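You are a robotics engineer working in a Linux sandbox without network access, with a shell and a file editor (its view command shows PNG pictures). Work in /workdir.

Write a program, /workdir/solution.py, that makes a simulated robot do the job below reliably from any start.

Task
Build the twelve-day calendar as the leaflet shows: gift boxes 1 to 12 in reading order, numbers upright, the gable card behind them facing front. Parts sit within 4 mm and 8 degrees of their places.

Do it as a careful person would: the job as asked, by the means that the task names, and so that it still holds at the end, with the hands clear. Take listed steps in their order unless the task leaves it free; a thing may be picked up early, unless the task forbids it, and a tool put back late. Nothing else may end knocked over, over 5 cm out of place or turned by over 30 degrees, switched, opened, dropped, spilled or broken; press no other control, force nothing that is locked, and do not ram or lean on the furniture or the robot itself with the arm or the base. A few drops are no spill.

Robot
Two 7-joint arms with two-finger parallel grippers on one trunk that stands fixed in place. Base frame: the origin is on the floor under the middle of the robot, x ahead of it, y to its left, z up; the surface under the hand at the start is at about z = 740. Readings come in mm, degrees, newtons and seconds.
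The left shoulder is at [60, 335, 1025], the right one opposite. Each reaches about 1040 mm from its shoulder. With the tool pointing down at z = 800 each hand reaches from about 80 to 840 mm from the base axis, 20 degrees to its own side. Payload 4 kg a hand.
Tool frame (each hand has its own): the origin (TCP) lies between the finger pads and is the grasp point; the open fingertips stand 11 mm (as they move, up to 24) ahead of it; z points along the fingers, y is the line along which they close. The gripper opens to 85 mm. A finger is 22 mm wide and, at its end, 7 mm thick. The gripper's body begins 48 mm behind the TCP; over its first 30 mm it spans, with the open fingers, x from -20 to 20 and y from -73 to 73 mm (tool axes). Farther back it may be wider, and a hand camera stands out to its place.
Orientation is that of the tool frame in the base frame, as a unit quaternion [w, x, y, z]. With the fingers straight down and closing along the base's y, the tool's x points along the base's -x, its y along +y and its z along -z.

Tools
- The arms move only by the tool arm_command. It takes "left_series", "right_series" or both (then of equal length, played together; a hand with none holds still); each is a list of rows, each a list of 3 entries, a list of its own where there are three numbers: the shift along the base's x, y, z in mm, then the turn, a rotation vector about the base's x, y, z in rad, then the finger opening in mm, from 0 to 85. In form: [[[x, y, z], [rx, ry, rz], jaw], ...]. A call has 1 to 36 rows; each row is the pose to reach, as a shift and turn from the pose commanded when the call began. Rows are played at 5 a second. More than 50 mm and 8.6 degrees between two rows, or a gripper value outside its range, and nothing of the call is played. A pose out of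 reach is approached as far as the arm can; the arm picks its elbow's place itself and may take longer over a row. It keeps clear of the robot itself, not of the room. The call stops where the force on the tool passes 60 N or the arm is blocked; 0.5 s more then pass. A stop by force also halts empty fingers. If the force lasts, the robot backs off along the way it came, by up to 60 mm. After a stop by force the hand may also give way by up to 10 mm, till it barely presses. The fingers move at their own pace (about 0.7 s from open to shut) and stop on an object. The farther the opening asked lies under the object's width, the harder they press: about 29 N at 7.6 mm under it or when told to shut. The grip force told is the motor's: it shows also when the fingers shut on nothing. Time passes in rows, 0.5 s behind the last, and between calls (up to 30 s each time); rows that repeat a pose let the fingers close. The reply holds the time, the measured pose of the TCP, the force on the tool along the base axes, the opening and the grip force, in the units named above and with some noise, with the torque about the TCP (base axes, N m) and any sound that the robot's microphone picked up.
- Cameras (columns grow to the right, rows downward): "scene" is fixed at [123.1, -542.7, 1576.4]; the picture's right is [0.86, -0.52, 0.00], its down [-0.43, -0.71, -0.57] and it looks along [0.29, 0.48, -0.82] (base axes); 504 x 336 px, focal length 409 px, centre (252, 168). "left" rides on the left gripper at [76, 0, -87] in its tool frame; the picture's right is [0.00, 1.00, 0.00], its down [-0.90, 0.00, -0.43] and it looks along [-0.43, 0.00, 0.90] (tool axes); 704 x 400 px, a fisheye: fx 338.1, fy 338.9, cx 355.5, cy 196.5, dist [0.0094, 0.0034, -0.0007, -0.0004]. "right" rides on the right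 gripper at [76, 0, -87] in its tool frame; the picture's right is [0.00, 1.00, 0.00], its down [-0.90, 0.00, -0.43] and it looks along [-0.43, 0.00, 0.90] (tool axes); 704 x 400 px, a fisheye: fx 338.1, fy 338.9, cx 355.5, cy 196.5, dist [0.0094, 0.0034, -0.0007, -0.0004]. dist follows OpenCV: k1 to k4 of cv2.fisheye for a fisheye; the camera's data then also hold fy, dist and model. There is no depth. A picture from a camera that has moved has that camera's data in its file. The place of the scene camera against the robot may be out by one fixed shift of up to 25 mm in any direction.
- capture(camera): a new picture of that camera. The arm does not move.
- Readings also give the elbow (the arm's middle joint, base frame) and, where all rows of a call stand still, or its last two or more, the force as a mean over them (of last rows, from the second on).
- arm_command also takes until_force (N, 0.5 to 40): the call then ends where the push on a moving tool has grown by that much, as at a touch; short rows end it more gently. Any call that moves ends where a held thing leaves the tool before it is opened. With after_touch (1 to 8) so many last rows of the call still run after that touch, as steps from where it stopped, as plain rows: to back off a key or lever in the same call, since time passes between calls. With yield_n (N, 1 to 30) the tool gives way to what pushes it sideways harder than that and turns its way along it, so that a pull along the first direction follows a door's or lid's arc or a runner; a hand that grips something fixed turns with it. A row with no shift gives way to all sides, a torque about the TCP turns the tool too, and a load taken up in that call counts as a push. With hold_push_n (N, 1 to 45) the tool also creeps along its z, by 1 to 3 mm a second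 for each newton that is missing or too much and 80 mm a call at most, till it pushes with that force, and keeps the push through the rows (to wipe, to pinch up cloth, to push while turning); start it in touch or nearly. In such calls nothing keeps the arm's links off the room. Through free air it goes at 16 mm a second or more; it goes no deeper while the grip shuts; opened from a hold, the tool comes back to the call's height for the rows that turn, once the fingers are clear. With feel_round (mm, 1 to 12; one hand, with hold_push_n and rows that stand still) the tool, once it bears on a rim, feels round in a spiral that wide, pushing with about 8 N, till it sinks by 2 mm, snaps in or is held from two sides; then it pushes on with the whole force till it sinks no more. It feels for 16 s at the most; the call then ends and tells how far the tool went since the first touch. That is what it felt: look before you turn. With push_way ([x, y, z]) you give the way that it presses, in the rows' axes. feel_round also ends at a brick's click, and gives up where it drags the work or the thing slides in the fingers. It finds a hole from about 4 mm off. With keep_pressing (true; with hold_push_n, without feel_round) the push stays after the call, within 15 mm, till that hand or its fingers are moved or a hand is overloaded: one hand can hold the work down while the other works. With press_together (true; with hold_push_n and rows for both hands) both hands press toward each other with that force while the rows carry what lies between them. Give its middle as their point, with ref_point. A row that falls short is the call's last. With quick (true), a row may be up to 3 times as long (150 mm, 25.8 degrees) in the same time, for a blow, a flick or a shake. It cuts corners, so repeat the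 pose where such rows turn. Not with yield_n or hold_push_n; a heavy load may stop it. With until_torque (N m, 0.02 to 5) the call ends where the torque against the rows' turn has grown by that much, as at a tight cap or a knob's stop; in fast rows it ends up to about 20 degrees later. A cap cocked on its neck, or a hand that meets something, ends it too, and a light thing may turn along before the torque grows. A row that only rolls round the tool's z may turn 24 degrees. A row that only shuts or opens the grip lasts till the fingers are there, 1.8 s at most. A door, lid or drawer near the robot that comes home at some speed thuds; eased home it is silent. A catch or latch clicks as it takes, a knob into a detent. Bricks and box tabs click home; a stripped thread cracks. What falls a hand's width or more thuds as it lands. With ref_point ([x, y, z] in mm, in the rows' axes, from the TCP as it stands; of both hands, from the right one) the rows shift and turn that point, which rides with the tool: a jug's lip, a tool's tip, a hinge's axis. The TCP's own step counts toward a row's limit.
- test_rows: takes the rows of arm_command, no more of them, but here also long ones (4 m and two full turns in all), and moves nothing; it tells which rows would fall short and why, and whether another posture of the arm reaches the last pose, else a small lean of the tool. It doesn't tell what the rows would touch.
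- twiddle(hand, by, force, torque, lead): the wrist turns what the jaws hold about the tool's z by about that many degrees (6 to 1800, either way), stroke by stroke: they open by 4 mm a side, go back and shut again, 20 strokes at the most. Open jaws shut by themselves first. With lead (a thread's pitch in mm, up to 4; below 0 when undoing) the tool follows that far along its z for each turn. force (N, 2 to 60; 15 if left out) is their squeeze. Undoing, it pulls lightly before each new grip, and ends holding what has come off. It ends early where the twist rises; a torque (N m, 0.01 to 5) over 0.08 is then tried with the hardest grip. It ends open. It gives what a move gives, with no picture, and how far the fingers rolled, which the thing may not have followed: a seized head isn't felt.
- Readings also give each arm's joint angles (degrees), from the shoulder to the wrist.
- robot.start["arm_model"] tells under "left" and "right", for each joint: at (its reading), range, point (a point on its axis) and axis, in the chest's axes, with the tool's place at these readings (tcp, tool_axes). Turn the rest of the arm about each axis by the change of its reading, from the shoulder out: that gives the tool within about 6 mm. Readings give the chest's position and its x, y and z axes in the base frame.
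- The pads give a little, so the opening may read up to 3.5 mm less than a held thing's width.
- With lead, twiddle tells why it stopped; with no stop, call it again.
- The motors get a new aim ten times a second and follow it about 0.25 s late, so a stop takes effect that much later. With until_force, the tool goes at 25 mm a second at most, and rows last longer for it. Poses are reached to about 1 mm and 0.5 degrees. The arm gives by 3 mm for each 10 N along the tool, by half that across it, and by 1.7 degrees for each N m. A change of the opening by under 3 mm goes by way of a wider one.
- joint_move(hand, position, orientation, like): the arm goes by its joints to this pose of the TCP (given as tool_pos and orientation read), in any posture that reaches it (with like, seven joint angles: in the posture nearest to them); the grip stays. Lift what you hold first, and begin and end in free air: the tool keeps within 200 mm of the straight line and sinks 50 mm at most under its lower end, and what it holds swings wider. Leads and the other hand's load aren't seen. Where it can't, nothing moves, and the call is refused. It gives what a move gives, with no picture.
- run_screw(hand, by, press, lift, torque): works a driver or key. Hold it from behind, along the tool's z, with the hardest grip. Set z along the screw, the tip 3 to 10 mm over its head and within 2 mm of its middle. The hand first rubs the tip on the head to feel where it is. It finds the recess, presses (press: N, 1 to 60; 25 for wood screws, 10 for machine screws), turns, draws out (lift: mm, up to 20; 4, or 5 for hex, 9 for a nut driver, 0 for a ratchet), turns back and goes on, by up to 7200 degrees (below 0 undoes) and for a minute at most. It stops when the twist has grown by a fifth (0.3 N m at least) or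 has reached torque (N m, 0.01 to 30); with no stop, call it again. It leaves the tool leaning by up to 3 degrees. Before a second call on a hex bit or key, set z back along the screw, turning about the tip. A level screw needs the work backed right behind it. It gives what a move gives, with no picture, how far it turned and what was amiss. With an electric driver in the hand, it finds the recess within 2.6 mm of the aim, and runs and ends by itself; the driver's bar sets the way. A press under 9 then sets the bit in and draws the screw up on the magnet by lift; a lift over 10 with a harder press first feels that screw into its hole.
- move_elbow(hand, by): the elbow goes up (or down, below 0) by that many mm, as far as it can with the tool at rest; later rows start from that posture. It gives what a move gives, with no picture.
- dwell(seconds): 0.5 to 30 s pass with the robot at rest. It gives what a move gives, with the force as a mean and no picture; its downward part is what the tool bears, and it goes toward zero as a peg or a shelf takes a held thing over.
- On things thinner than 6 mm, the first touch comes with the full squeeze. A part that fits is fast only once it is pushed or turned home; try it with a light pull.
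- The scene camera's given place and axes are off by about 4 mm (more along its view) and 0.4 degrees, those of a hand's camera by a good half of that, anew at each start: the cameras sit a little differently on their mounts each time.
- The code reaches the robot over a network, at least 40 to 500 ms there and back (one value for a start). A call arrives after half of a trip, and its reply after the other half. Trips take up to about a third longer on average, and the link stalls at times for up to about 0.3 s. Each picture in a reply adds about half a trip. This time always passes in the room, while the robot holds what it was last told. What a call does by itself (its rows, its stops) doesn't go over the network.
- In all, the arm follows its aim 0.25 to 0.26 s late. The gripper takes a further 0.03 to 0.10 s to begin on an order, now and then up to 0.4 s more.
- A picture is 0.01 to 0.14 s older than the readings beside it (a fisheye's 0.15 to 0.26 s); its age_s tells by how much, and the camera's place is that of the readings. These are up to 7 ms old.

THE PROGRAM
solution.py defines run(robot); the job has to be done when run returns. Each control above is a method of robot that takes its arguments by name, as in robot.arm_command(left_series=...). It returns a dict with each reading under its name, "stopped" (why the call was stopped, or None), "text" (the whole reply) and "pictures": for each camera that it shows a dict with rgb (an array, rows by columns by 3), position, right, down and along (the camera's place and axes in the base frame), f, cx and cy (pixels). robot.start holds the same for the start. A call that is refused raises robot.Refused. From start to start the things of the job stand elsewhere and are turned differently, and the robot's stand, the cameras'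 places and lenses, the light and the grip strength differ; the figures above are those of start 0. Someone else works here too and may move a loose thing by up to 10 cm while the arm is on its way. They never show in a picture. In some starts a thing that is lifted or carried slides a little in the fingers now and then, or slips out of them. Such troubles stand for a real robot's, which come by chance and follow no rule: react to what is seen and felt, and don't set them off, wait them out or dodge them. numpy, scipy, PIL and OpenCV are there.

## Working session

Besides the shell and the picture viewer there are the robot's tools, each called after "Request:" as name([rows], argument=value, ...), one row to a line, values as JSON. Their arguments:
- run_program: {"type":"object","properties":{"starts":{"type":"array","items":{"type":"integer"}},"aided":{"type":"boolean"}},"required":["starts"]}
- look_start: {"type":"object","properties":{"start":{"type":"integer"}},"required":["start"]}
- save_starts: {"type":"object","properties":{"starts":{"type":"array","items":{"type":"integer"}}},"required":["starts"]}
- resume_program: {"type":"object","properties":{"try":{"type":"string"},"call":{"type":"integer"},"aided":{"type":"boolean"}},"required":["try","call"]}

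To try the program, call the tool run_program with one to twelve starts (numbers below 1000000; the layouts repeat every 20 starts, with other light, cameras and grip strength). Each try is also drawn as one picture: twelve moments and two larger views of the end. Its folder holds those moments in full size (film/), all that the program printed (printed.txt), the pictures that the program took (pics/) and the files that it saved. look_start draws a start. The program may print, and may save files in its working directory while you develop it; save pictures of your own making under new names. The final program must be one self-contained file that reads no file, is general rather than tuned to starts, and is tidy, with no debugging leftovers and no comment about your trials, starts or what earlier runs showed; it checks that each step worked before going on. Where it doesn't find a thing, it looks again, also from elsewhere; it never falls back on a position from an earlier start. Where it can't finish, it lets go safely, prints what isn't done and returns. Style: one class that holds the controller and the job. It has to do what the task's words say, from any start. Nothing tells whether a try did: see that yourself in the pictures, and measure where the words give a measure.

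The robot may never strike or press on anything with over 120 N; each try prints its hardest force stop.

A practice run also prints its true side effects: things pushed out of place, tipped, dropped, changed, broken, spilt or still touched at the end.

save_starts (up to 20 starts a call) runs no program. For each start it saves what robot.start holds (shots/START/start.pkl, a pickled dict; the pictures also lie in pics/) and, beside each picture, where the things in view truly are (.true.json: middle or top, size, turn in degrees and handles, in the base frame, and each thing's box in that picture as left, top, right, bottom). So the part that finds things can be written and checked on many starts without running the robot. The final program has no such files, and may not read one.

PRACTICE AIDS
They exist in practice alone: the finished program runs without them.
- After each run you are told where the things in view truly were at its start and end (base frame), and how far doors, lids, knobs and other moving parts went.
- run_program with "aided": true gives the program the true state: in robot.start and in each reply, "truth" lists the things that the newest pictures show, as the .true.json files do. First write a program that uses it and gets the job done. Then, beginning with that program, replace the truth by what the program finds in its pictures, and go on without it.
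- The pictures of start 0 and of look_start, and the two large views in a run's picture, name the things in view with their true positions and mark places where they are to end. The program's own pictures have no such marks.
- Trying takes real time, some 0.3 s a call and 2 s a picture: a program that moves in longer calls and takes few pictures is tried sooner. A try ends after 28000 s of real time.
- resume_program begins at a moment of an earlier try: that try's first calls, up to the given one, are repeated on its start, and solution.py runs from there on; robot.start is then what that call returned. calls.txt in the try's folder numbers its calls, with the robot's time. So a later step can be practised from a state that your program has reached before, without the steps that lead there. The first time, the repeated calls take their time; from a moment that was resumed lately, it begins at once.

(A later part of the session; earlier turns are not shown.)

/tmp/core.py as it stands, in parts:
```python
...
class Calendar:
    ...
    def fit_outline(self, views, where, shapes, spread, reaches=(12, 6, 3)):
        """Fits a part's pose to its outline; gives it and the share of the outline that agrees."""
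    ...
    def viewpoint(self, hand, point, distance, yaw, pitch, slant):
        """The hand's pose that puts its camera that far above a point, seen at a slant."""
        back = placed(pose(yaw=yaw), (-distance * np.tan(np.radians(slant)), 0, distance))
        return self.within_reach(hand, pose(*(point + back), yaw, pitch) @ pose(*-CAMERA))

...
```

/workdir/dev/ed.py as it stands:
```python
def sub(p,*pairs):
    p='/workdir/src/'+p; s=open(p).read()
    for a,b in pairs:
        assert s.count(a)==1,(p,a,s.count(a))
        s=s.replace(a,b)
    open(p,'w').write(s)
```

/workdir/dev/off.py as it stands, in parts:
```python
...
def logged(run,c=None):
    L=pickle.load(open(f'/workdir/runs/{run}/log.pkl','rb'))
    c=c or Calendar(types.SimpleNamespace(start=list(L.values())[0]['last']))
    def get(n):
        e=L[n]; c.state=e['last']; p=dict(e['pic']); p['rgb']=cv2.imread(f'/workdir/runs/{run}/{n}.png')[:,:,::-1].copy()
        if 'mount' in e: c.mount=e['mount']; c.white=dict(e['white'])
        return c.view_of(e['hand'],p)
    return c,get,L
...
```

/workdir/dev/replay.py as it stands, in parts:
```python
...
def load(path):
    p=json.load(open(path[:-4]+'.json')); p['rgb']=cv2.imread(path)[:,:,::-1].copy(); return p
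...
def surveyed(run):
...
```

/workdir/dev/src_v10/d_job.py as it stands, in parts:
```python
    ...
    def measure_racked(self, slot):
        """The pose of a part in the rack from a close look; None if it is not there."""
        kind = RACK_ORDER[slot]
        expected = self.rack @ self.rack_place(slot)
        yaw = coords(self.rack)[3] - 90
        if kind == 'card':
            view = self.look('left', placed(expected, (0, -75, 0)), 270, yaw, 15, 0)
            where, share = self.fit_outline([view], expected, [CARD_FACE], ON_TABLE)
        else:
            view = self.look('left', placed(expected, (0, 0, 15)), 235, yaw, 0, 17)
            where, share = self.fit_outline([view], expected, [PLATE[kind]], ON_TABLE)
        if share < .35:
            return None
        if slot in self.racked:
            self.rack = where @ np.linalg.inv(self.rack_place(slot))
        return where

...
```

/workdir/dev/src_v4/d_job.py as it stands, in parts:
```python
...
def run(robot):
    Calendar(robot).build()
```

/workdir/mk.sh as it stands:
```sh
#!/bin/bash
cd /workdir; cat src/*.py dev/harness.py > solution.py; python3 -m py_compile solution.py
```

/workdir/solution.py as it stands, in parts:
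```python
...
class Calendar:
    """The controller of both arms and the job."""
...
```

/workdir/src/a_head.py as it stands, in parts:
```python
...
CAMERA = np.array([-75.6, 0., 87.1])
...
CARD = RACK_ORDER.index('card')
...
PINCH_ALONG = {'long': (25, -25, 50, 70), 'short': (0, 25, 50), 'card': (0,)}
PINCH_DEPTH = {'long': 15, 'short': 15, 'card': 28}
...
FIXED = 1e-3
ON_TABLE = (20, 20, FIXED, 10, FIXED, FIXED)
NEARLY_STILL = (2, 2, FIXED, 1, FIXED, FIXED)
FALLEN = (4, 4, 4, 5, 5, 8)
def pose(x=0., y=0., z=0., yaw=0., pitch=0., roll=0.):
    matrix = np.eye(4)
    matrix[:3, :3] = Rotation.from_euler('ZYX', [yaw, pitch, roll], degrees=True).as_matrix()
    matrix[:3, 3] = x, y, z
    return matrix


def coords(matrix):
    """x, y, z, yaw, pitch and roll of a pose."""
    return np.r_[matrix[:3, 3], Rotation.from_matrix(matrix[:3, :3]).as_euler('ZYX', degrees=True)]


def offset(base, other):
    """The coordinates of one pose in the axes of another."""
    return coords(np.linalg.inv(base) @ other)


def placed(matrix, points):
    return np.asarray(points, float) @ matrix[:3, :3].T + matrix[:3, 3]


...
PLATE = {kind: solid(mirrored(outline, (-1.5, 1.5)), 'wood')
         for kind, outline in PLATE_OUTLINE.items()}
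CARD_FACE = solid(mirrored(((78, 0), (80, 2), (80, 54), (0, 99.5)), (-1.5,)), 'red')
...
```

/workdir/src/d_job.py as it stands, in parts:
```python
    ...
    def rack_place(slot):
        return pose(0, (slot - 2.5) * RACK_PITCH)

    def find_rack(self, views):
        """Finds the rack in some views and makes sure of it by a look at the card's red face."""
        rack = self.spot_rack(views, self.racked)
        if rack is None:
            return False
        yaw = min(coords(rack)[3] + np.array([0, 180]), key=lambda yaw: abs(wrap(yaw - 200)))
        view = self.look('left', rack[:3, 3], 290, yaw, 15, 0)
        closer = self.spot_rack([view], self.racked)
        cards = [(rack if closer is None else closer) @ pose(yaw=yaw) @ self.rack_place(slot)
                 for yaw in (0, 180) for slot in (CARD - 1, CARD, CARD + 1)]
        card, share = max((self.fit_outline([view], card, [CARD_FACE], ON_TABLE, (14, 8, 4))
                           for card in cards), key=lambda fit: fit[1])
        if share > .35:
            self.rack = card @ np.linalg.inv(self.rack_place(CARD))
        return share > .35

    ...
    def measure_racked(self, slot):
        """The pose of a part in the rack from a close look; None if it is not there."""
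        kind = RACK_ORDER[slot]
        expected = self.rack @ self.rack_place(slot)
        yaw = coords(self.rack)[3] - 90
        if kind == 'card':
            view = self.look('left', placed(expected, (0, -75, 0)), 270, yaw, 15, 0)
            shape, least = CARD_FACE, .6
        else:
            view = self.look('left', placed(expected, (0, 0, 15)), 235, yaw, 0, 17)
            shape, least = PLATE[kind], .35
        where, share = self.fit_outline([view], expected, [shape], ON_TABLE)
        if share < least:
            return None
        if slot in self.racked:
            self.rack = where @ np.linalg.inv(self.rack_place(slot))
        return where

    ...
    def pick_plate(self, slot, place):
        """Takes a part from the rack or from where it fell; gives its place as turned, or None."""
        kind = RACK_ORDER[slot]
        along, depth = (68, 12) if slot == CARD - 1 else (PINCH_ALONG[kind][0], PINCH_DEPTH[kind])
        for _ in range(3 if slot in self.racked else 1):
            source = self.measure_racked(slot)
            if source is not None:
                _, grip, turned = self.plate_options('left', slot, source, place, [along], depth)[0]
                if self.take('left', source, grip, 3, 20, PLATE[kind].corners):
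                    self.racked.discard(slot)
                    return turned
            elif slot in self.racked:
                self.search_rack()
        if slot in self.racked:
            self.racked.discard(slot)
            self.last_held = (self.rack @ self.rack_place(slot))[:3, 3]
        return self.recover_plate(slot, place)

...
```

```bash
cd /workdir/dev; python3 - <<'E'
from ed import sub
sub('a_head.py',
('''NEARLY_STILL = (2,''','''LEANING = (20, 20, FIXED, 10, FIXED, 1.5)
NEARLY_STILL = (2,'''))
sub('d_job.py',
('''    def find_rack(self, views):
''','''    def fit_card(self, view, guesses):
        """Fits the card in the rack, where it may lean either way; gives its pose and share."""
        return max((self.fit_outline([view], guess @ pose(roll=lean), [CARD_FACE], LEANING,
                                     (14, 8, 4)) for lean, guess in product((0, -4, 4), guesses)),
                   key=lambda fit: fit[1])

    def set_rack(self, slot, where):
        """Takes the rack's pose from that of the part in one of its slots."""
        self.rack = pose(*coords(where)[:4]) @ np.linalg.inv(self.rack_place(slot))

    def find_rack(self, views):
'''),
('''        card, share = max((self.fit_outline([view], card, [CARD_FACE], ON_TABLE, (14, 8, 4))
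                           for card in cards), key=lambda fit: fit[1])
        if share > .35:
            self.rack = card @ np.linalg.inv(self.rack_place(CARD))
''','''        card, share = self.fit_card(view, cards)
        if share > .35:
            self.set_rack(CARD, card)
'''),
('''270, yaw, 15, 0)
            shape, least = CARD_FACE, .6
''','''270, yaw, 22, 0)
            where, share = self.fit_card(view, [expected])
'''),
('''            shape, least = PLATE[kind], .35
        where, share = self.fit_outline([view], expected, [shape], ON_TABLE)
        if share < least:
''','''            where, share = self.fit_outline([view], expected, [PLATE[kind]], ON_TABLE)
        if share < (.65 if kind == 'card' else .35):
'''),
('''            self.rack = where @ np.linalg.inv(self.rack_place(slot))
        return where''','''            self.set_rack(slot, where)
        return where'''),
('''        along, depth = (68, 12) if slot == CARD - 1 else (PINCH_ALONG[kind][0], PINCH_DEPTH[kind])
''','''        along, depth, opening = PINCH_ALONG[kind][0], PINCH_DEPTH[kind], 20
        if slot == CARD - 1:  # The knuckles have to pass beside the card's gable.
            along, depth, opening = 74, 12, 15
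'''),
("source, grip, 3, 20, PLATE[kind].corners)","source, grip, 3, opening, PLATE[kind].corners)"))
E
cat > t31.py <<'E'
from replay import *
from multiprocessing import Pool
def one(run):
    try: c,get=surveyed(run)
    except Exception as e: return run[-3:]+' -'
    exp=c.rack@c.rack_place(CARD)
    eye=placed(c.viewpoint('left',placed(exp,(0,-75,0)),270,coords(c.rack)[3]-90,15,0),CAMERA); out=[]
    for f in sorted(glob.glob(f'/workdir/runs/{run}/pics/*_left.json')):
        n=int(os.path.basename(f).split('_')[0])
        if n>200 and np.linalg.norm(np.array(json.load(open(f))['position'])-eye)<14:
            w,s=c.fit_card(get(n),[exp]); out.append('%.2f %s'%(s,offset(exp,w)[[0,1,3,5]].round(1)))
    return run[-3:]+' '+' | '.join(out)
runs=[os.path.basename(r) for r in sorted(glob.glob('/workdir/runs/04[34]_*')+glob.glob('/workdir/runs/029_*'))]
print('\n'.join(Pool(2).map(one,runs,1)))
for r in sorted(glob.glob('/workdir/runs/045_*')):
    c,get,L=logged(r.split('/')[-1]); out=[]
    for l in open(r+'/out.txt'):
        if 'measure_racked' in l:
            k='p%03d'%int(l.split()[0][1:])
            if int(k[1:])>300 and 5 not in L[k]['racked']: out.append(round(float(c.fit_card(get(k),[L[k]['rack']@c.rack_place(CARD)])[1]),2))
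    print(r[-2:],out,end='; ')
E
time python3 t31.py
```

```text
124 0.90 [-0.3  1.3 -0.1  0.2]
125 0.88 [ 0.  -4.3  0.1  0.3]
126 0.88 [-0.4 -0.4  0.2  0.1]
127 0.90 [-0.9  1.4  0.1 -0.2]
128 0.88 [ 0.8  8.6 -0.1  0.1]
129 0.82 [ 1.1  6.7 -0.3  0.3]
130 0.90 [-0.8 -0.9 -0.2  5. ]
131 0.91 [-1.2 -8.   0.4  0.2]
132 0.88 [-0.5 -1.8 -0.   0.1]
133 0.89 [0.1 1.6 0.1 0.1]
134 0.91 [-1.   2.3  0.4  0.1]
135 0.90 [-0.9 -0.8 -0.1  0.2]
136 0.89 [-0.1 -4.6  0.   0. ]
137 0.89 [ 0.8 -3.1 -0.1  0.1]
138 0.89 [-0.2 -2.1  0.   0.2]
139 0.90 [-0.1 -0.3 -0.   0. ]
140 0.90 [-0.4 -1.8  0.2 -0.1]
141 0.90 [-0.1  0.3  0.2 -0. ]
142 0.88 [-0.3 -3.4 -0.3 -0.1]
143 0.89 [-0.4 -3.1 -0.1 -4.7]
144 0.89 [-0.1 -3.3  0.2  0.1]
145 0.89 [-0.3 -0.3 -0.  -0.1]
146 0.89 [-0.5 -0.4  0.1 -0.1]
147 0.89 [-0.5  1.  -0.1 -0. ]
148 0.87 [-0.4 -2.6 -0.1  0.2]
149 0.87 [-0.7  4.5  0.   4.9] | 0.95 [ 0.5  4.2 -0.2  4.9] | 0.87 [ 0.1  4.  -0.1  5. ]
150 0.86 [-0.1  1.4  0.2 -4.5]
151 0.87 [-0.1 -1.6  0.1  0.1]
152 0.89 [ 0.  -0.6  0.1 -0.1] | 0.43 [25.6  0.7 -2.9  5.2] | 0.45 [26.8  0.5 -2.7  5.1] | 0.00 [0. 0. 0. 0.]
153 0.87 [-1.  -6.6  0.2  0.2]
154 -
155 0.89 [-0.1  0.7  0.1  0.2]
80 [0.42, 0.41]; 81 [0.0, 0.0]; 82 [0.34, 0.46, 0.56, 0.52, 0.0, 0.03]; 83 [0.0]; 84 [0.41, 0.46, 0.0]; 85 [0.36, 0.0]; 86 [0.13, 0.0, 0.0]; 87 [0.0, 0.0]; 88 [0.88]; 89 [0.06]; 92 [0.07, 0.0]; 94 [0.0, 0.0]; 
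real	1m0.905s
user	1m56.423s
sys	0m1.724s
```

```bash
cd /workdir
./mk.sh; cat dev/drop.py >> solution.py; cat >> solution.py <<'E'
_DROP = {'s5'}
_sv = Calendar.survey
def _sv_pick(self):
    _sv(self); _DROP.add(['s1', 7, 's4', 10][int(abs(self.frame[:2, 3]).sum() * 1000) % 4])
Calendar.survey = _sv_pick
E
python3 -m py_compile solution.py; awk 'length>100' src/*.py
```

```text
(no output)
```

Request:
run_program(starts=[87,88,89,90,91,93,95,96,97,98,99,83], aided=true)

```text
start 87: the program ran to its end; ended at 834 s after 461 calls; force stops 0; side effects: none; picture: runs/046_start87/film.png
truly, at the start (base frame, mm): calendar frame middle [577.0, -85.0, 764.0], turned -88.0 degrees; long divider middle [552.0, 170.0, 773.0], turned -88.0 degrees; long divider middle [602.0, 171.0, 773.0], turned -88.0 degrees; short divider middle [402.0, 165.0, 773.0], turned -88.0 degrees; short divider middle [452.0, 166.0, 773.0], turned -88.0 degrees; short divider middle [502.0, 168.0, 773.0], turned -88.0 degrees; gable card middle [652.0, 173.0, 812.0], turned -88.0 degrees; gift box middle [659.0, -337.0, 769.0], turned -93.0 degrees; gift box middle [502.0, -422.0, 769.0], turned -88.0 degrees; gift box middle [407.0, -185.0, 769.0], turned -19.0 degrees; gift box middle [579.0, -340.0, 769.0], turned -89.0 degrees; gift box middle [412.0, -290.0, 769.0], turned -84.0 degrees; gift box middle [496.0, -262.0, 769.0], turned -90.0 degrees; gift box middle [662.0, -417.0, 769.0], turned -175.0 degrees; gift box middle [582.0, -420.0, 769.0], turned -91.0 degrees; gift box middle [510.0, -340.0, 769.0], turned 87.0 degrees
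truly, at the end (base frame, mm): calendar frame middle [576.0, -86.0, 764.0], turned -88.0 degrees; long divider middle [594.0, -86.0, 767.0], turned -88.0 degrees; long divider middle [545.0, -87.0, 767.0], turned -88.0 degrees; short divider middle [571.0, -135.0, 767.0], turned 1.0 degrees; short divider middle [570.0, -86.0, 767.0], turned -178.0 degrees; short divider middle [568.0, -37.0, 767.0], turned -178.0 degrees; gable card middle [653.0, -84.0, 806.0], turned -88.0 degrees; gift box middle [616.0, -11.0, 775.0], turned -88.0 degrees; gift box middle [618.0, -59.0, 775.0], turned -89.0 degrees; gift box middle [619.0, -109.0, 775.0], turned -88.0 degrees; gift box middle [621.0, -157.0, 775.0], turned -88.0 degrees; gift box middle [567.0, -12.0, 775.0], turned -89.0 degrees; gift box middle [569.0, -62.0, 775.0], turned -87.0 degrees; gift box middle [571.0, -111.0, 775.0], turned -89.0 degrees; gift box middle [571.0, -159.0, 775.0], turned -90.0 degrees; gift box middle [519.0, -14.0, 775.0], turned -88.0 degrees
The calendar is built.

start 88: the program ran to its end; ended at 1044 s after 544 calls; force stops 0; side effects: none; picture: runs/046_start88/film.png
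truly, at the start (base frame, mm): calendar frame middle [622.0, 21.0, 764.0], turned -89.0 degrees; long divider middle [601.0, 276.0, 773.0], turned -89.0 degrees; long divider middle [651.0, 277.0, 773.0], turned -89.0 degrees; short divider middle [451.0, 273.0, 773.0], turned -89.0 degrees; short divider middle [501.0, 274.0, 773.0], turned -89.0 degrees; short divider middle [551.0, 275.0, 773.0], turned -89.0 degrees; gable card middle [701.0, 278.0, 812.0], turned -89.0 degrees; gift box middle [693.0, -237.0, 769.0], turned 154.0 degrees; gift box middle [543.0, -315.0, 769.0], turned -89.0 degrees; gift box middle [445.0, -107.0, 769.0], turned -170.0 degrees; gift box middle [621.0, -234.0, 769.0], turned -90.0 degrees; gift box middle [455.0, -182.0, 769.0], turned -85.0 degrees; gift box middle [540.0, -155.0, 769.0], turned -91.0 degrees; gift box middle [703.0, -312.0, 769.0], turned -176.0 degrees; gift box middle [608.0, -330.0, 769.0], turned -137.0 degrees; gift box middle [541.0, -235.0, 769.0], turned -87.0 degrees
truly, at the end (base frame, mm): calendar frame middle [621.0, 22.0, 764.0], turned -88.0 degrees; long divider middle [639.0, 22.0, 767.0], turned -88.0 degrees; long divider middle [590.0, 21.0, 767.0], turned -88.0 degrees; short divider middle [616.0, -28.0, 767.0], turned -178.0 degrees; short divider middle [615.0, 22.0, 767.0], turned -178.0 degrees; short divider middle [613.0, 70.0, 767.0], turned -178.0 degrees; gable card middle [698.0, 24.0, 806.0], turned -88.0 degrees; gift box middle [661.0, 97.0, 775.0], turned -88.0 degrees; gift box middle [663.0, 48.0, 775.0], turned -89.0 degrees; gift box middle [664.0, -2.0, 775.0], turned -88.0 degrees; gift box middle [666.0, -50.0, 775.0], turned -89.0 degrees; gift box middle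 [612.0, 96.0, 775.0], turned -88.0 degrees; gift box middle [614.0, 46.0, 775.0], turned -87.0 degrees; gift box middle [616.0, -3.0, 775.0], turned -90.0 degrees; gift box middle [617.0, -51.0, 775.0], turned -88.0 degrees; gift box middle [562.0, 94.0, 775.0], turned -88.0 degrees
Trouble: the gable card does not go into its slot.
The calendar is built.

start 89: the program ran to its end; ended at 1555 s after 690 calls; force stops 0; side effects: none; picture: runs/046_start89/film.png
truly, at the start (base frame, mm): calendar frame middle [564.0, 58.0, 764.0], turned 2.0 degrees; long divider middle [546.0, 261.0, 773.0], turned -88.0 degrees; long divider middle [596.0, 262.0, 773.0], turned -88.0 degrees; short divider middle [396.0, 255.0, 773.0], turned -88.0 degrees; short divider middle [446.0, 257.0, 773.0], turned -88.0 degrees; short divider middle [496.0, 259.0, 773.0], turned -88.0 degrees; gable card middle [646.0, 264.0, 812.0], turned -88.0 degrees; gift box middle [654.0, -246.0, 769.0], turned -93.0 degrees; gift box middle [497.0, -332.0, 769.0], turned -88.0 degrees; gift box middle [391.0, -87.0, 769.0], turned -42.0 degrees; gift box middle [574.0, -249.0, 769.0], turned -89.0 degrees; gift box middle [407.0, -200.0, 769.0], turned -84.0 degrees; gift box middle [491.0, -172.0, 769.0], turned -90.0 degrees; gift box middle [657.0, -326.0, 769.0], turned -175.0 degrees; gift box middle [577.0, -329.0, 769.0], turned -91.0 degrees; gift box middle [494.0, -252.0, 769.0], turned -86.0 degrees
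truly, at the end (base frame, mm): calendar frame middle [565.0, 60.0, 764.0], turned 3.0 degrees; long divider middle [564.0, 79.0, 767.0], turned -177.0 degrees; long divider middle [566.0, 29.0, 767.0], turned 3.0 degrees; short divider middle [614.0, 56.0, 767.0], turned -87.0 degrees; short divider middle [566.0, 54.0, 767.0], turned -87.0 degrees; short divider middle [516.0, 52.0, 767.0], turned -87.0 degrees; gable card middle [572.0, 163.0, 776.0], turned 1.0 degrees; gift box middle [490.0, 100.0, 775.0], turned 3.0 degrees; gift box middle [538.0, 102.0, 775.0], turned 3.0 degrees; gift box middle [588.0, 104.0, 775.0], turned 3.0 degrees; gift box middle [636.0, 106.0, 775.0], turned 3.0 degrees; gift box middle [492.0, 50.0, 775.0], turned 2.0 degrees; gift box middle [541.0, 53.0, 775.0], turned 4.0 degrees; gift box middle [589.0, 56.0, 775.0], turned 1.0 degrees; gift box middle [639.0, 57.0, 775.0], turned 1.0 degrees; gift box middle [494.0, 2.0, 775.0], turned 3.0 degrees
Trouble: the gable card could not be set in.
Trouble: the gable card could not be set in.
Not done: gable card

start 90: the program ran to its end; ended at 907 s after 498 calls; force stops 0; side effects: none; picture: runs/046_start90/film.png
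truly, at the start (base frame, mm): calendar frame middle [550.0, -69.0, 764.0], turned 0.0 degrees; long divider middle [497.0, 182.0, 773.0], turned -87.0 degrees; long divider middle [547.0, 184.0, 773.0], turned -87.0 degrees; short divider middle [348.0, 176.0, 773.0], turned -87.0 degrees; short divider middle [398.0, 178.0, 773.0], turned -87.0 degrees; short divider middle [448.0, 180.0, 773.0], turned -87.0 degrees; gable card middle [597.0, 187.0, 812.0], turned -87.0 degrees; gift box middle [610.0, -323.0, 769.0], turned -92.0 degrees; gift box middle [453.0, -410.0, 769.0], turned -87.0 degrees; gift box middle [356.0, -139.0, 769.0], turned 8.0 degrees; gift box middle [544.0, -327.0, 769.0], turned 9.0 degrees; gift box middle [363.0, -279.0, 769.0], turned -83.0 degrees; gift box middle [446.0, -250.0, 769.0], turned -89.0 degrees; gift box middle [613.0, -403.0, 769.0], turned -174.0 degrees; gift box middle [533.0, -407.0, 769.0], turned -90.0 degrees; gift box middle [466.0, -315.0, 769.0], turned 103.0 degrees
truly, at the end (base frame, mm): calendar frame middle [554.0, -66.0, 764.0], turned 0.0 degrees; long divider middle [554.0, -47.0, 767.0], turned 180.0 degrees; long divider middle [554.0, -97.0, 767.0], turned 180.0 degrees; short divider middle [603.0, -72.0, 767.0], turned -90.0 degrees; short divider middle [554.0, -72.0, 767.0], turned -90.0 degrees; short divider middle [505.0, -72.0, 767.0], turned -90.0 degrees; gable card middle [555.0, 11.0, 806.0], turned 0.0 degrees; gift box middle [481.0, -24.0, 775.0], turned 0.0 degrees; gift box middle [529.0, -22.0, 775.0], turned 0.0 degrees; gift box middle [579.0, -24.0, 775.0], turned 0.0 degrees; gift box middle [629.0, -24.0, 775.0], turned -1.0 degrees; gift box middle [482.0, -73.0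, 775.0], turned 0.0 degrees; gift box middle [531.0, -72.0, 775.0], turned 0.0 degrees; gift box middle [579.0, -73.0, 775.0], turned 0.0 degrees; gift box middle [628.0, -71.0, 775.0], turned 0.0 degrees; gift box middle [481.0, -121.0, 775.0], turned 0.0 degrees
Trouble: a part has slipped out of the fingers.
The calendar is built.

start 91: the program ran to its end; ended at 816 s after 447 calls; force stops 0; side effects: none; picture: runs/046_start91/film.png
truly, at the start (base frame, mm): calendar frame middle [487.0, -54.0, 764.0], turned -85.0 degrees; long divider middle [451.0, 204.0, 773.0], turned -89.0 degrees; long divider middle [501.0, 205.0, 773.0], turned -89.0 degrees; short divider middle [301.0, 202.0, 773.0], turned -89.0 degrees; short divider middle [351.0, 203.0, 773.0], turned -89.0 degrees; short divider middle [401.0, 203.0, 773.0], turned -89.0 degrees; gable card middle [551.0, 205.0, 812.0], turned -89.0 degrees; gift box middle [548.0, -305.0, 769.0], turned -94.0 degrees; gift box middle [389.0, -387.0, 769.0], turned -89.0 degrees; gift box middle [305.0, -164.0, 769.0], turned 81.0 degrees; gift box middle [468.0, -306.0, 769.0], turned -90.0 degrees; gift box middle [303.0, -253.0, 769.0], turned -85.0 degrees; gift box middle [387.0, -227.0, 769.0], turned -91.0 degrees; gift box middle [568.0, -383.0, 769.0], turned 115.0 degrees; gift box middle [454.0, -370.0, 769.0], turned -111.0 degrees; gift box middle [388.0, -307.0, 769.0], turned -87.0 degrees
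truly, at the end (base frame, mm): calendar frame middle [488.0, -53.0, 764.0], turned -85.0 degrees; long divider middle [507.0, -52.0, 767.0], turned -85.0 degrees; long divider middle [458.0, -56.0, 767.0], turned -85.0 degrees; short divider middle [487.0, -103.0, 767.0], turned 5.0 degrees; short divider middle [483.0, -54.0, 767.0], turned -175.0 degrees; short divider middle [478.0, -5.0, 767.0], turned -175.0 degrees; gable card middle [565.0, -47.0, 806.0], turned -85.0 degrees; gift box middle [524.0, 23.0, 775.0], turned -85.0 degrees; gift box middle [528.0, -25.0, 775.0], turned -84.0 degrees; gift box middle [534.0, -74.0, 775.0], turned -85.0 degrees; gift box middle [537.0, -125.0, 775.0], turned -85.0 degrees; gift box middle [476.0, 18.0, 775.0], turned -85.0 degrees; gift box middle [481.0, -29.0, 775.0], turned -86.0 degrees; gift box middle [485.0, -79.0, 775.0], turned -85.0 degrees; gift box middle [488.0, -128.0, 775.0], turned -86.0 degrees; gift box middle [427.0, 16.0, 775.0], turned -85.0 degrees
Trouble: a part has slipped out of the fingers.
The calendar is built.

start 93: the program ran to its end; ended at 757 s after 400 calls; force stops 0; side effects: none; picture: runs/046_start93/film.png
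truly, at the start (base frame, mm): calendar frame middle [480.0, 28.0, 764.0], turned -92.0 degrees; long divider middle [471.0, 284.0, 773.0], turned -92.0 degrees; long divider middle [521.0, 282.0, 773.0], turned -92.0 degrees; short divider middle [321.0, 288.0, 773.0], turned -92.0 degrees; short divider middle [371.0, 286.0, 773.0], turned -92.0 degrees; short divider middle [421.0, 285.0, 773.0], turned -92.0 degrees; gable card middle [571.0, 281.0, 812.0], turned -92.0 degrees; gift box middle [538.0, -243.0, 769.0], turned 10.0 degrees; gift box middle [385.0, -304.0, 769.0], turned -92.0 degrees; gift box middle [290.0, -98.0, 769.0], turned -68.0 degrees; gift box middle [467.0, -226.0, 769.0], turned -93.0 degrees; gift box middle [304.0, -167.0, 769.0], turned -88.0 degrees; gift box middle [389.0, -144.0, 769.0], turned -94.0 degrees; gift box middle [545.0, -309.0, 769.0], turned -179.0 degrees; gift box middle [465.0, -306.0, 769.0], turned -95.0 degrees; gift box middle [367.0, -236.0, 769.0], turned -71.0 degrees
truly, at the end (base frame, mm): calendar frame middle [480.0, 26.0, 764.0], turned -91.0 degrees; long divider middle [498.0, 26.0, 767.0], turned -91.0 degrees; long divider middle [449.0, 27.0, 767.0], turned -91.0 degrees; short divider middle [473.0, -22.0, 767.0], turned 179.0 degrees; short divider middle [473.0, 26.0, 767.0], turned 179.0 degrees; short divider middle [474.0, 76.0, 767.0], turned 179.0 degrees; gable card middle [557.0, 26.0, 806.0], turned -91.0 degrees; gift box middle [524.0, 100.0, 775.0], turned -91.0 degrees; gift box middle [524.0, 51.0, 775.0], turned -91.0 degrees; gift box middle [522.0, 2.0, 775.0], turned -91.0 degrees; gift box middle [522.0, -48.0, 775.0], turned -91.0 degrees; gift box middle [474.0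, 100.0, 775.0], turned -91.0 degrees; gift box middle [474.0, 52.0, 775.0], turned -91.0 degrees; gift box middle [473.0, 3.0, 775.0], turned -91.0 degrees; gift box middle [472.0, -47.0, 775.0], turned -91.0 degrees; gift box middle [426.0, 101.0, 775.0], turned -91.0 degrees
Trouble: a part has slipped out of the fingers.
The calendar is built.

start 95: the program ran to its end; ended at 955 s after 420 calls; force stops 0; side effects: none; picture: runs/046_start95/film.png
truly, at the start (base frame, mm): calendar frame middle [559.0, 123.0, 764.0], turned -2.0 degrees; long divider middle [501.0, 355.0, 773.0], turned -90.0 degrees; long divider middle [551.0, 355.0, 773.0], turned -90.0 degrees; short divider middle [351.0, 356.0, 773.0], turned -90.0 degrees; short divider middle [401.0, 356.0, 773.0], turned -90.0 degrees; short divider middle [451.0, 356.0, 773.0], turned -90.0 degrees; gable card middle [601.0, 355.0, 812.0], turned -90.0 degrees; gift box middle [590.0, -155.0, 769.0], turned -95.0 degrees; gift box middle [430.0, -234.0, 769.0], turned -90.0 degrees; gift box middle [345.0, 41.0, 769.0], turned 5.0 degrees; gift box middle [510.0, -155.0, 769.0], turned -91.0 degrees; gift box middle [327.0, -84.0, 769.0], turned 46.0 degrees; gift box middle [436.0, -86.0, 769.0], turned 102.0 degrees; gift box middle [590.0, -235.0, 769.0], turned -177.0 degrees; gift box middle [516.0, -224.0, 769.0], turned -177.0 degrees; gift box middle [430.0, -154.0, 769.0], turned -88.0 degrees
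truly, at the end (base frame, mm): calendar frame middle [558.0, 125.0, 764.0], turned -2.0 degrees; long divider middle [559.0, 143.0, 767.0], turned 178.0 degrees; long divider middle [557.0, 94.0, 767.0], turned 178.0 degrees; short divider middle [607.0, 117.0, 767.0], turned -91.0 degrees; short divider middle [559.0, 119.0, 767.0], turned -92.0 degrees; short divider middle [509.0, 120.0, 767.0], turned -92.0 degrees; gable card middle [561.0, 202.0, 806.0], turned -2.0 degrees; gift box middle [486.0, 171.0, 775.0], turned -2.0 degrees; gift box middle [535.0, 169.0, 775.0], turned -1.0 degrees; gift box middle [584.0, 167.0, 775.0], turned -2.0 degrees; gift box middle [632.0, 165.0, 775.0], turned -2.0 degrees; gift box middle [486.0, 121.0, 775.0], turned -2.0 degrees; gift box middle [534.0, 119.0, 775.0], turned -1.0 degrees; gift box middle [582.0, 117.0, 775.0], turned -1.0 degrees; gift box middle [630.0, 117.0, 775.0], turned -1.0 degrees; gift box middle [483.0, 72.0, 775.0], turned -2.0 degrees
The calendar is built.

start 96: the program ran to its end; ended at 1653 s after 770 calls; force stops 0; side effects: none; picture: runs/046_start96/film.png
truly, at the start (base frame, mm): calendar frame middle [631.0, 7.0, 764.0], turned 80.0 degrees; long divider middle [607.0, 251.0, 773.0], turned -91.0 degrees; long divider middle [657.0, 250.0, 773.0], turned -91.0 degrees; short divider middle [457.0, 253.0, 773.0], turned -91.0 degrees; short divider middle [507.0, 253.0, 773.0], turned -91.0 degrees; short divider middle [557.0, 252.0, 773.0], turned -91.0 degrees; gable card middle [707.0, 250.0, 812.0], turned -91.0 degrees; gift box middle [689.0, -260.0, 769.0], turned -96.0 degrees; gift box middle [528.0, -338.0, 769.0], turned -91.0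 degrees; gift box middle [440.0, -45.0, 769.0], turned 49.0 degrees; gift box middle [602.0, -253.0, 769.0], turned 83.0 degrees; gift box middle [445.0, -201.0, 769.0], turned -87.0 degrees; gift box middle [521.0, -161.0, 769.0], turned -69.0 degrees; gift box middle [688.0, -340.0, 769.0], turned -178.0 degrees; gift box middle [607.0, -352.0, 769.0], turned 179.0 degrees; gift box middle [529.0, -258.0, 769.0], turned -89.0 degrees
truly, at the end (base frame, mm): calendar frame middle [630.0, 7.0, 764.0], turned 81.0 degrees; long divider middle [611.0, 9.0, 767.0], turned -99.0 degrees; long divider middle [660.0, 2.0, 767.0], turned -99.0 degrees; short divider middle [643.0, 54.0, 767.0], turned 171.0 degrees; short divider middle [636.0, 6.0, 767.0], turned 171.0 degrees; short divider middle [628.0, -42.0, 767.0], turned 171.0 degrees; gable card middle [642.0, 137.0, 777.0], turned 161.0 degrees; gift box middle [575.0, -58.0, 775.0], turned 81.0 degrees; gift box middle [583.0, -11.0, 775.0], turned 81.0 degrees; gift box middle [590.0, 37.0, 775.0], turned 81.0 degrees; gift box middle [599.0, 85.0, 775.0], turned 81.0 degrees; gift box middle [623.0, -67.0, 775.0], turned 82.0 degrees; gift box middle [632.0, -20.0, 775.0], turned 81.0 degrees; gift box middle [639.0, 30.0, 775.0], turned 81.0 degrees; gift box middle [645.0, 77.0, 775.0], turned 81.0 degrees; gift box middle [673.0, -75.0, 775.0], turned 79.0 degrees
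Trouble: the gable card could not be set in.
Trouble: the gable card could not be set in.
Not done: gable card

start 97: the program ran to its end; ended at 771 s after 402 calls; force stops 0; side effects: none; picture: runs/046_start97/film.png
truly, at the start (base frame, mm): calendar frame middle [527.0, 161.0, 764.0], turned 165.0 degrees; long divider middle [500.0, 394.0, 773.0], turned -89.0 degrees; long divider middle [550.0, 395.0, 773.0], turned -89.0 degrees; short divider middle [350.0, 390.0, 773.0], turned -89.0 degrees; short divider middle [400.0, 392.0, 773.0], turned -89.0 degrees; short divider middle [450.0, 393.0, 773.0], turned -89.0 degrees; gable card middle [600.0, 396.0, 812.0], turned -89.0 degrees; gift box middle [601.0, -114.0, 769.0], turned -94.0 degrees; gift box middle [443.0, -198.0, 769.0], turned -89.0 degrees; gift box middle [334.0, 14.0, 769.0], turned 118.0 degrees; gift box middle [505.0, -132.0, 769.0], turned 24.0 degrees; gift box middle [355.0, -65.0, 769.0], turned -85.0 degrees; gift box middle [440.0, -38.0, 769.0], turned -91.0 degrees; gift box middle [603.0, -194.0, 769.0], turned -176.0 degrees; gift box middle [523.0, -196.0, 769.0], turned -92.0 degrees; gift box middle [433.0, -136.0, 769.0], turned 76.0 degrees
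truly, at the end (base frame, mm): calendar frame middle [530.0, 159.0, 764.0], turned 165.0 degrees; long divider middle [526.0, 141.0, 767.0], turned 165.0 degrees; long divider middle [538.0, 188.0, 767.0], turned 165.0 degrees; short divider middle [485.0, 177.0, 767.0], turned -105.0 degrees; short divider middle [532.0, 164.0, 767.0], turned -105.0 degrees; gable card middle [511.0, 84.0, 806.0], turned 165.0 degrees; gift box middle [590.0, 98.0, 775.0], turned 165.0 degrees; gift box middle [543.0, 110.0, 775.0], turned 166.0 degrees; gift box middle [495.0, 123.0, 775.0], turned 166.0 degrees; gift box middle [448.0, 136.0, 775.0], turned 166.0 degrees; gift box middle [603.0, 146.0, 775.0], turned 166.0 degrees; gift box middle [557.0, 158.0, 775.0], turned 163.0 degrees; gift box middle [507.0, 171.0, 775.0], turned 165.0 degrees; gift box middle [460.0, 183.0, 775.0], turned 166.0 degrees; gift box middle [616.0, 194.0, 775.0], turned 165.0 degrees; gift box middle [570.0, 205.0, 775.0], turned 165.0 degrees
The calendar is built.

start 98: the program ran to its end; ended at 810 s after 427 calls; force stops 0; side effects: none; picture: runs/046_start98/film.png
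truly, at the start (base frame, mm): calendar frame middle [536.0, 11.0, 764.0], turned -171.0 degrees; long divider middle [504.0, 234.0, 773.0], turned -89.0 degrees; long divider middle [553.0, 236.0, 773.0], turned -89.0 degrees; short divider middle [354.0, 231.0, 773.0], turned -89.0 degrees; short divider middle [404.0, 232.0, 773.0], turned -89.0 degrees; short divider middle [454.0, 233.0, 773.0], turned -89.0 degrees; gable card middle [603.0, 237.0, 812.0], turned -89.0 degrees; gift box middle [605.0, -273.0, 769.0], turned -94.0 degrees; gift box middle [447.0, -357.0, 769.0], turned -89.0 degrees; gift box middle [366.0, -155.0, 769.0], turned 89.0 degrees; gift box middle [535.0, -262.0, 769.0], turned -55.0 degrees; gift box middle [359.0, -224.0, 769.0], turned -85.0 degrees; gift box middle [444.0, -197.0, 769.0], turned -91.0 degrees; gift box middle [607.0, -353.0, 769.0], turned -176.0 degrees; gift box middle [527.0, -355.0, 769.0], turned -92.0 degrees; gift box middle [445.0, -277.0, 769.0], turned -87.0 degrees
truly, at the end (base frame, mm): calendar frame middle [535.0, 13.0, 764.0], turned -170.0 degrees; long divider middle [539.0, -5.0, 767.0], turned -170.0 degrees; long divider middle [530.0, 43.0, 767.0], turned -170.0 degrees; short divider middle [486.0, 11.0, 767.0], turned -80.0 degrees; short divider middle [534.0, 19.0, 767.0], turned -80.0 degrees; gable card middle [548.0, -62.0, 806.0], turned -170.0 degrees; gift box middle [615.0, -16.0, 775.0], turned -170.0 degrees; gift box middle [566.0, -25.0, 775.0], turned -170.0 degrees; gift box middle [518.0, -33.0, 775.0], turned -170.0 degrees; gift box middle [470.0, -41.0, 775.0], turned -170.0 degrees; gift box middle [607.0, 32.0, 775.0], turned -170.0 degrees; gift box middle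 [558.0, 23.0, 775.0], turned -169.0 degrees; gift box middle [510.0, 15.0, 775.0], turned -169.0 degrees; gift box middle [462.0, 6.0, 775.0], turned -169.0 degrees; gift box middle [597.0, 82.0, 775.0], turned -170.0 degrees; gift box middle [549.0, 72.0, 775.0], turned -171.0 degrees
The calendar is built.

start 99: the program ran to its end; ended at 1070 s after 468 calls; force stops 0; side effects: none; picture: runs/046_start99/film.png
truly, at the start (base frame, mm): calendar frame middle [531.0, -20.0, 764.0], turned -90.0 degrees; long divider middle [517.0, 235.0, 773.0], turned -90.0 degrees; long divider middle [567.0, 235.0, 773.0], turned -90.0 degrees; short divider middle [367.0, 237.0, 773.0], turned -90.0 degrees; short divider middle [417.0, 236.0, 773.0], turned -90.0 degrees; short divider middle [467.0, 236.0, 773.0], turned -90.0 degrees; gable card middle [617.0, 235.0, 812.0], turned -90.0 degrees; gift box middle [602.0, -275.0, 769.0], turned -95.0 degrees; gift box middle [442.0, -354.0, 769.0], turned -90.0 degrees; gift box middle [348.0, -154.0, 769.0], turned 17.0 degrees; gift box middle [522.0, -275.0, 769.0], turned -91.0 degrees; gift box middle [358.0, -218.0, 769.0], turned -86.0 degrees; gift box middle [423.0, -185.0, 769.0], turned -22.0 degrees; gift box middle [584.0, -344.0, 769.0], turned -4.0 degrees; gift box middle [522.0, -355.0, 769.0], turned -93.0 degrees; gift box middle [442.0, -274.0, 769.0], turned -88.0 degrees
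truly, at the end (base frame, mm): calendar frame middle [531.0, -22.0, 764.0], turned -90.0 degrees; long divider middle [549.0, -23.0, 767.0], turned -90.0 degrees; long divider middle [500.0, -22.0, 767.0], turned -90.0 degrees; short divider middle [525.0, -71.0, 767.0], turned 179.0 degrees; short divider middle [525.0, -22.0, 767.0], turned 180.0 degrees; short divider middle [525.0, 26.0, 767.0], turned 179.0 degrees; gable card middle [608.0, -24.0, 806.0], turned -90.0 degrees; gift box middle [575.0, 51.0, 775.0], turned -90.0 degrees; gift box middle [575.0, 1.0, 775.0], turned -90.0 degrees; gift box middle [574.0, -47.0, 775.0], turned -91.0 degrees; gift box middle [575.0, -97.0, 775.0], turned -90.0 degrees; gift box middle [525.0, 51.0, 775.0], turned -90.0 degrees; gift box middle [525.0, 2.0, 775.0], turned -90.0 degrees; gift box middle [525.0, -46.0, 775.0], turned -92.0 degrees; gift box middle [525.0, -95.0, 775.0], turned -93.0 degrees; gift box middle [477.0, 51.0, 775.0], turned -90.0 degrees
The calendar is built.

start 83: the program ran to its end; ended at 928 s after 440 calls; force stops 0; side effects: none; picture: runs/046_start83/film.png
truly, at the start (base frame, mm): calendar frame middle [561.0, -53.0, 764.0], turned 103.0 degrees; long divider middle [569.0, 189.0, 773.0], turned -93.0 degrees; long divider middle [619.0, 187.0, 773.0], turned -93.0 degrees; short divider middle [420.0, 196.0, 773.0], turned -93.0 degrees; short divider middle [470.0, 194.0, 773.0], turned -93.0 degrees; short divider middle [520.0, 191.0, 773.0], turned -93.0 degrees; gable card middle [669.0, 184.0, 812.0], turned -93.0 degrees; gift box middle [636.0, -325.0, 769.0], turned -98.0 degrees; gift box middle [472.0, -397.0, 769.0], turned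 -93.0 degrees; gift box middle [400.0, -119.0, 769.0], turned 2.0 degrees; gift box middle [571.0, -313.0, 769.0], turned 1.0 degrees; gift box middle [394.0, -258.0, 769.0], turned -89.0 degrees; gift box middle [480.0, -237.0, 769.0], turned -95.0 degrees; gift box middle [632.0, -405.0, 769.0], turned -180.0 degrees; gift box middle [557.0, -382.0, 769.0], turned 132.0 degrees; gift box middle [479.0, -298.0, 769.0], turned 70.0 degrees
truly, at the end (base frame, mm): calendar frame middle [564.0, -57.0, 764.0], turned 102.0 degrees; long divider middle [546.0, -61.0, 767.0], turned -78.0 degrees; long divider middle [594.0, -51.0, 767.0], turned -78.0 degrees; short divider middle [560.0, -8.0, 767.0], turned -168.0 degrees; short divider middle [570.0, -56.0, 767.0], turned -168.0 degrees; short divider middle [580.0, -104.0, 767.0], turned -168.0 degrees; gable card middle [423.0, -84.0, 747.0], turned 102.0 degrees; gift box middle [536.0, -139.0, 775.0], turned 102.0 degrees; gift box middle [527.0, -90.0, 775.0], turned 102.0 degrees; gift box middle [517.0, -41.0, 775.0], turned 102.0 degrees; gift box middle [506.0, 6.0, 775.0], turned 102.0 degrees; gift box middle [585.0, -128.0, 775.0], turned 102.0 degrees; gift box middle [575.0, -79.0, 775.0], turned 103.0 degrees; gift box middle [565.0, -31.0, 775.0], turned 102.0 degrees; gift box middle [555.0, 15.0, 775.0], turned 101.0 degrees; gift box middle [632.0, -117.0, 775.0], turned 102.0 degrees
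Trouble: the gable card lies where the fingers cannot grip it.
Trouble: the gable card lies where the fingers cannot grip it.
Not done: gable card
```

```bash
cd /workdir; cat src/*.py > solution.py; python3 -m py_compile solution.py; for s in 83 89 96 88; do echo == $s; sed -n '/FORCED DROP s5/,$p' runs/046_start$s/out.txt | grep -E "FORCED|hunt 4 45|take |hand_over|level_plate r|level_plate l|spiral|put_down|!!" | sed 's/^#\([0-9]*\) [0-9]*s */\1 /; s/TRUE gable card//' | cut -c1-135 | head -24; done
```

```text
== 83
382 FORCED DROP s5 row 21 of 23
410 hunt 4 45 [421.3 -83.5 748.4 101.6 -0.2 -92.8] 0.89  err [-1.7 0.5 1.4] tilt 90 yaw 102.00
410 put_down
438 hunt 4 45 [421.1 -83.5 748.1 101.3 -0.4 -92.2] 0.89  err [-1.9 0.5 1.1] tilt 90 yaw 102.00
438 put_down
== 89
367 FORCED DROP s5 row 9 of 13
392 hunt 4 45 [569.5 163.3 776.0 -1.0 -1.5 58.7] 0.80  err [-2.5 0.3 0.0] tilt 58 yaw 0.00
397 take recover_plate left [637.5 181.2 776.6 -173.0 14.2 32.4] 74.08 83.08 False 85.30
421 hunt 4 45 [571.8 162.6 776.7 0.1 0.3 58.6] 0.81  err [-0.2 -0.4 0.7] tilt 58 yaw 0.00
426 take recover_plate left [639.4 181.8 775.1 -172.0 12.5 32.2] 74.08 83.08 False 85.30
450 hunt 4 45 [572.3 162.3 775.6 0.0 0.7 60.3] 0.81  err [0.3 -0.7 -0.4] tilt 58 yaw 0.00
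455 take recover_plate left [639.9 181.5 774.2 -172.4 12.3 30.5] 74.08 83.08 False 85.50
479 hunt 4 45 [571.8 162.1 775.9 0.2 1.0 59.4] 0.83  err [-0.2 -0.9 -0.1] tilt 58 yaw 0.00
484 take recover_plate left [639.3 181.4 773.9 -172.1 11.9 31.3] 74.08 83.08 False 85.30
508 hunt 4 45 [571.9 162.3 775.5 0.3 0.9 60.0] 0.83  err [-0.1 -0.7 -0.5] tilt 58 yaw 0.00
513 take recover_plate left [644.2 181.8 773.6 172.6 -13.9 31.0] 74.08 83.08 False 85.30
513 put_down
537 hunt 4 45 [572.5 161.8 776.2 0.7 1.6 60.0] 0.79  err [0.5 -1.2 0.2] tilt 58 yaw 0.00
542 take recover_plate left [502.7 176.2 771.7 173.1 -14.6 19.1] 72.46 81.46 False 81.10
566 hunt 4 45 [570.8 162.8 776.4 -0.9 -0.4 59.0] 0.79  err [-1.2 -0.2 0.4] tilt 58 yaw 0.00
571 take recover_plate left [641.1 181.0 776.0 179.1 0.4 31.0] 74.08 83.08 False 85.20
595 hunt 4 45 [571.0 162.1 776.3 0.6 -0.1 59.0] 0.80  err [-1.0 -0.9 0.3] tilt 58 yaw 1.00
600 take recover_plate left [640.8 182.1 775.6 -179.4 0.1 31.0] 74.08 83.08 False 85.20
624 hunt 4 45 [571.9 160.9 775.6 1.0 0.4 61.0] 0.82  err [-0.1 -2.1 -0.4] tilt 58 yaw 1.00
629 take recover_plate left [501.6 179.0 775.8 -179.0 -0.4 29.0] 74.08 83.08 False 85.20
653 hunt 4 45 [571.5 161.6 776.6 0.5 0.2 58.9] 0.83  err [-0.5 -1.4 0.6] tilt 58 yaw 1.00
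658 take recover_plate left [501.3 180.3 775.9 -179.5 -0.2 31.1] 74.08 83.08 False 85.20
682 hunt 4 45 [571.6 160.7 775.3 0.8 0.1 61.1] 0.83  err [-0.4 -2.3 -0.7] tilt 58 yaw 1.00
687 take recover_plate left [501.3 179.0 775.3 -179.2 -0.1 28.9] 74.08 83.08 False 85.20
== 96
440 FORCED DROP s5 row 10 of 25
465 hunt 4 45 [644.8 136.9 777.5 173.2 0.3 -57.3] 0.90  err [0.8 -0.1 0.5] tilt 57 yaw 173.00
469 grasp take left [1.1 -0.1 6.8 0.0 -0.4 0.1] 74.08 61.40 [1.2 1.3 3.0] False
471 take recover_plate left [716.6 147.8 776.5 173.2 0.3 32.7] 74.08 83.08 False 83.10
495 hunt 4 45 [642.5 134.1 778.5 170.4 0.4 -57.7] 0.91  err [0.5 -0.9 1.5] tilt 57 yaw 170.00
500 take recover_plate left [576.8 164.9 776.8 170.4 0.4 32.3] 74.08 83.08 False 83.40
524 hunt 4 45 [642.4 134.8 777.0 170.3 0.6 -58.1] 0.90  err [0.4 -0.2 -0.0] tilt 57 yaw 170.00
528 grasp take left [0.2 0.3 7.7 0.1 0.2 -0.1] 74.08 61.20 [0.8 1.1 3.5] False
530 take recover_plate left [714.7 142.1 776.6 170.3 0.6 31.9] 74.08 83.08 False 83.60
554 hunt 4 45 [643.4 135.4 778.7 165.1 -1.4 -56.7] 0.90  err [1.4 -0.6 1.7] tilt 56 yaw 164.00
559 take recover_plate left [580.7 172.0 778.8 165.1 -1.4 33.3] 74.08 83.08 False 83.60
583 hunt 4 45 [642.2 135.3 779.1 164.3 -0.1 -56.7] 0.91  err [0.2 -0.7 2.1] tilt 56 yaw 164.00
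587 grasp take left [-1.3 1.2 6.9 0.1 0.1 -0.2] 74.08 62.10 [0.3 3.2 4.1] False
589 take recover_plate left [714.8 134.9 777.4 164.3 -0.1 33.3] 74.08 83.08 False 83.60
589 put_down
613 hunt 4 45 [642.7 136.7 779.1 161.2 0.1 -56.3] 0.89  err [0.7 -0.3 2.1] tilt 56 yaw 161.00
617 grasp take left [-0.5 1.6 8.2 -0.3 -0.3 -0.1] 74.08 62.00 [-0.3 2.2 4.9] False
619 take recover_plate left [715.2 132.3 777.5 161.2 0.1 33.7] 74.08 83.08 False 82.80
643 hunt 4 45 [641.7 137.0 779.5 160.0 -0.2 -56.9] 0.91  err [-0.3 -0.0 2.5] tilt 56 yaw 160.00
647 grasp take left [-3.6 5.1 13.3 -0.5 0.7 1.3] 74.08 62.70 [-0.2 0.8 11.1] False
649 take recover_plate left [714.1 131.2 777.7 160.0 -0.2 33.1] 74.08 83.08 False 83.30
673 hunt 4 45 [641.8 136.4 778.7 160.5 -0.2 -57.6] 0.90  err [-0.2 -0.6 1.7] tilt 56 yaw 160.00
678 take recover_plate left [580.4 172.8 765.3 160.5 -0.2 6.4] 66.58 75.58 False 75.00
702 hunt 4 45 [642.1 137.1 779.0 160.4 0.9 -56.5] 0.90  err [0.1 0.1 2.0] tilt 56 yaw 161.00
== 88
384 FORCED DROP s5 row 3 of 8
409 hunt 4 45 [753.9 158.3 747.1 -73.2 0.3 -94.2] 0.91  err [-1.1 -0.7 0.1] tilt 93 yaw -73.00
413 grasp take left [0.9 -0.8 4.8 0.4 -0.3 -0.4] 74.08 72.00 [-3.3 -0.8 8.8] True
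414 take recover_plate left [717.4 220.4 756.7 -73.2 0.0 0.0] 74.08 83.08 True 71.50
421 grasp hand_over right [-0.5 0.3 0.0 0.0 0.1 -0.1] 3 3.00 [0.4 0.1 -0.1] True
425 hand_over True right
428 spiral (36.00 22.00 2) [1.5 0.5 32.1 -0.1 -0.0 -0.1] F [0.3 -0.1 0.4] 100T [-5.0 1.2 3.0] STOP
428 level_plate right card [25.8 0.9 -99.9 0.5 -20.1 -0.2] [0.0 77.5 6.0 0.0 0.0 0.0]
440 spiral (36.00 22.00 2.50) [0.6 0.0 29.6 -0.1 -0.0 -0.1] F [0.2 -0.5 1.8] 100T [-7.8 6.3 -1.0] STOP
440 level_plate right card [27.7 1.0 -101.8 0.3 -20.1 -0.1] [0.0 77.5 6.0 0.0 0.0 0.0]
452 spiral (36.00 22.00 3) [-3.6 0.3 25.2 0.1 0.2 0.4] F [-2.6 0.6 3.8] 100T [7.7 -8.3 4.0] 
452 level_plate right card [27.7 1.0 -101.3 0.3 -20.1 -0.1] [0.0 77.5 6.0 0.0 0.0 0.0]
464 spiral (36.00 22.00 2.50) [-2.3 0.6 25.1 0.1 0.4 0.4] F [-2.4 -0.2 5.1] 100T [4.6 -12.2 4.0] 
464 level_plate right card [29.2 1.0 -103.8 0.3 -20.1 -0.1] [0.0 77.5 6.0 0.0 0.0 0.0]
476 spiral (36.00 22.00 3) [-2.0 0.2 25.3 0.2 -0.1 0.2] F [-1.4 0.7 3.5] 100T [2.4 -18.1 -1.0] 
476 level_plate right card [31.3 1.1 -105.6 0.3 -20.1 -0.1] [0.0 77.5 6.0 0.0 0.0 0.0]
484 put_down
   !! #486 arm_command right hand out of reach, approached as far as the arm can: row 6 (row 6: joint 4 at its end (1 is at the shoulde
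   !! #491 arm_command right hand out of reach, approached as far as the arm can: row 18 (row 18: joint 4 at its end (1 is at the shoul
   !! #493 arm_command right hand out of reach, approached as far as the arm can: row 11 (row 11: joint 4 at its end (1 is at the shoul
   !! #494 arm_command right hand out of reach, approached as far as the arm can: row 3 (row 3: joint 4 at its end (1 is at the shoulde
   !! #496 arm_command right hand out of reach, approached as far as the arm can: row 2 (row 2: joint 4 at its end (1 is at the shoulde
522 hunt 4 45 [627.6 207.6 810.0 -89.9 8.0 0.6] 0.75  err [-0.4 -1.4 1.0] tilt 7 yaw -89.00
527 take recover_plate left [627.0 204.8 859.7 90.0 2.0 -0.6] 3 20 True 2.80
```

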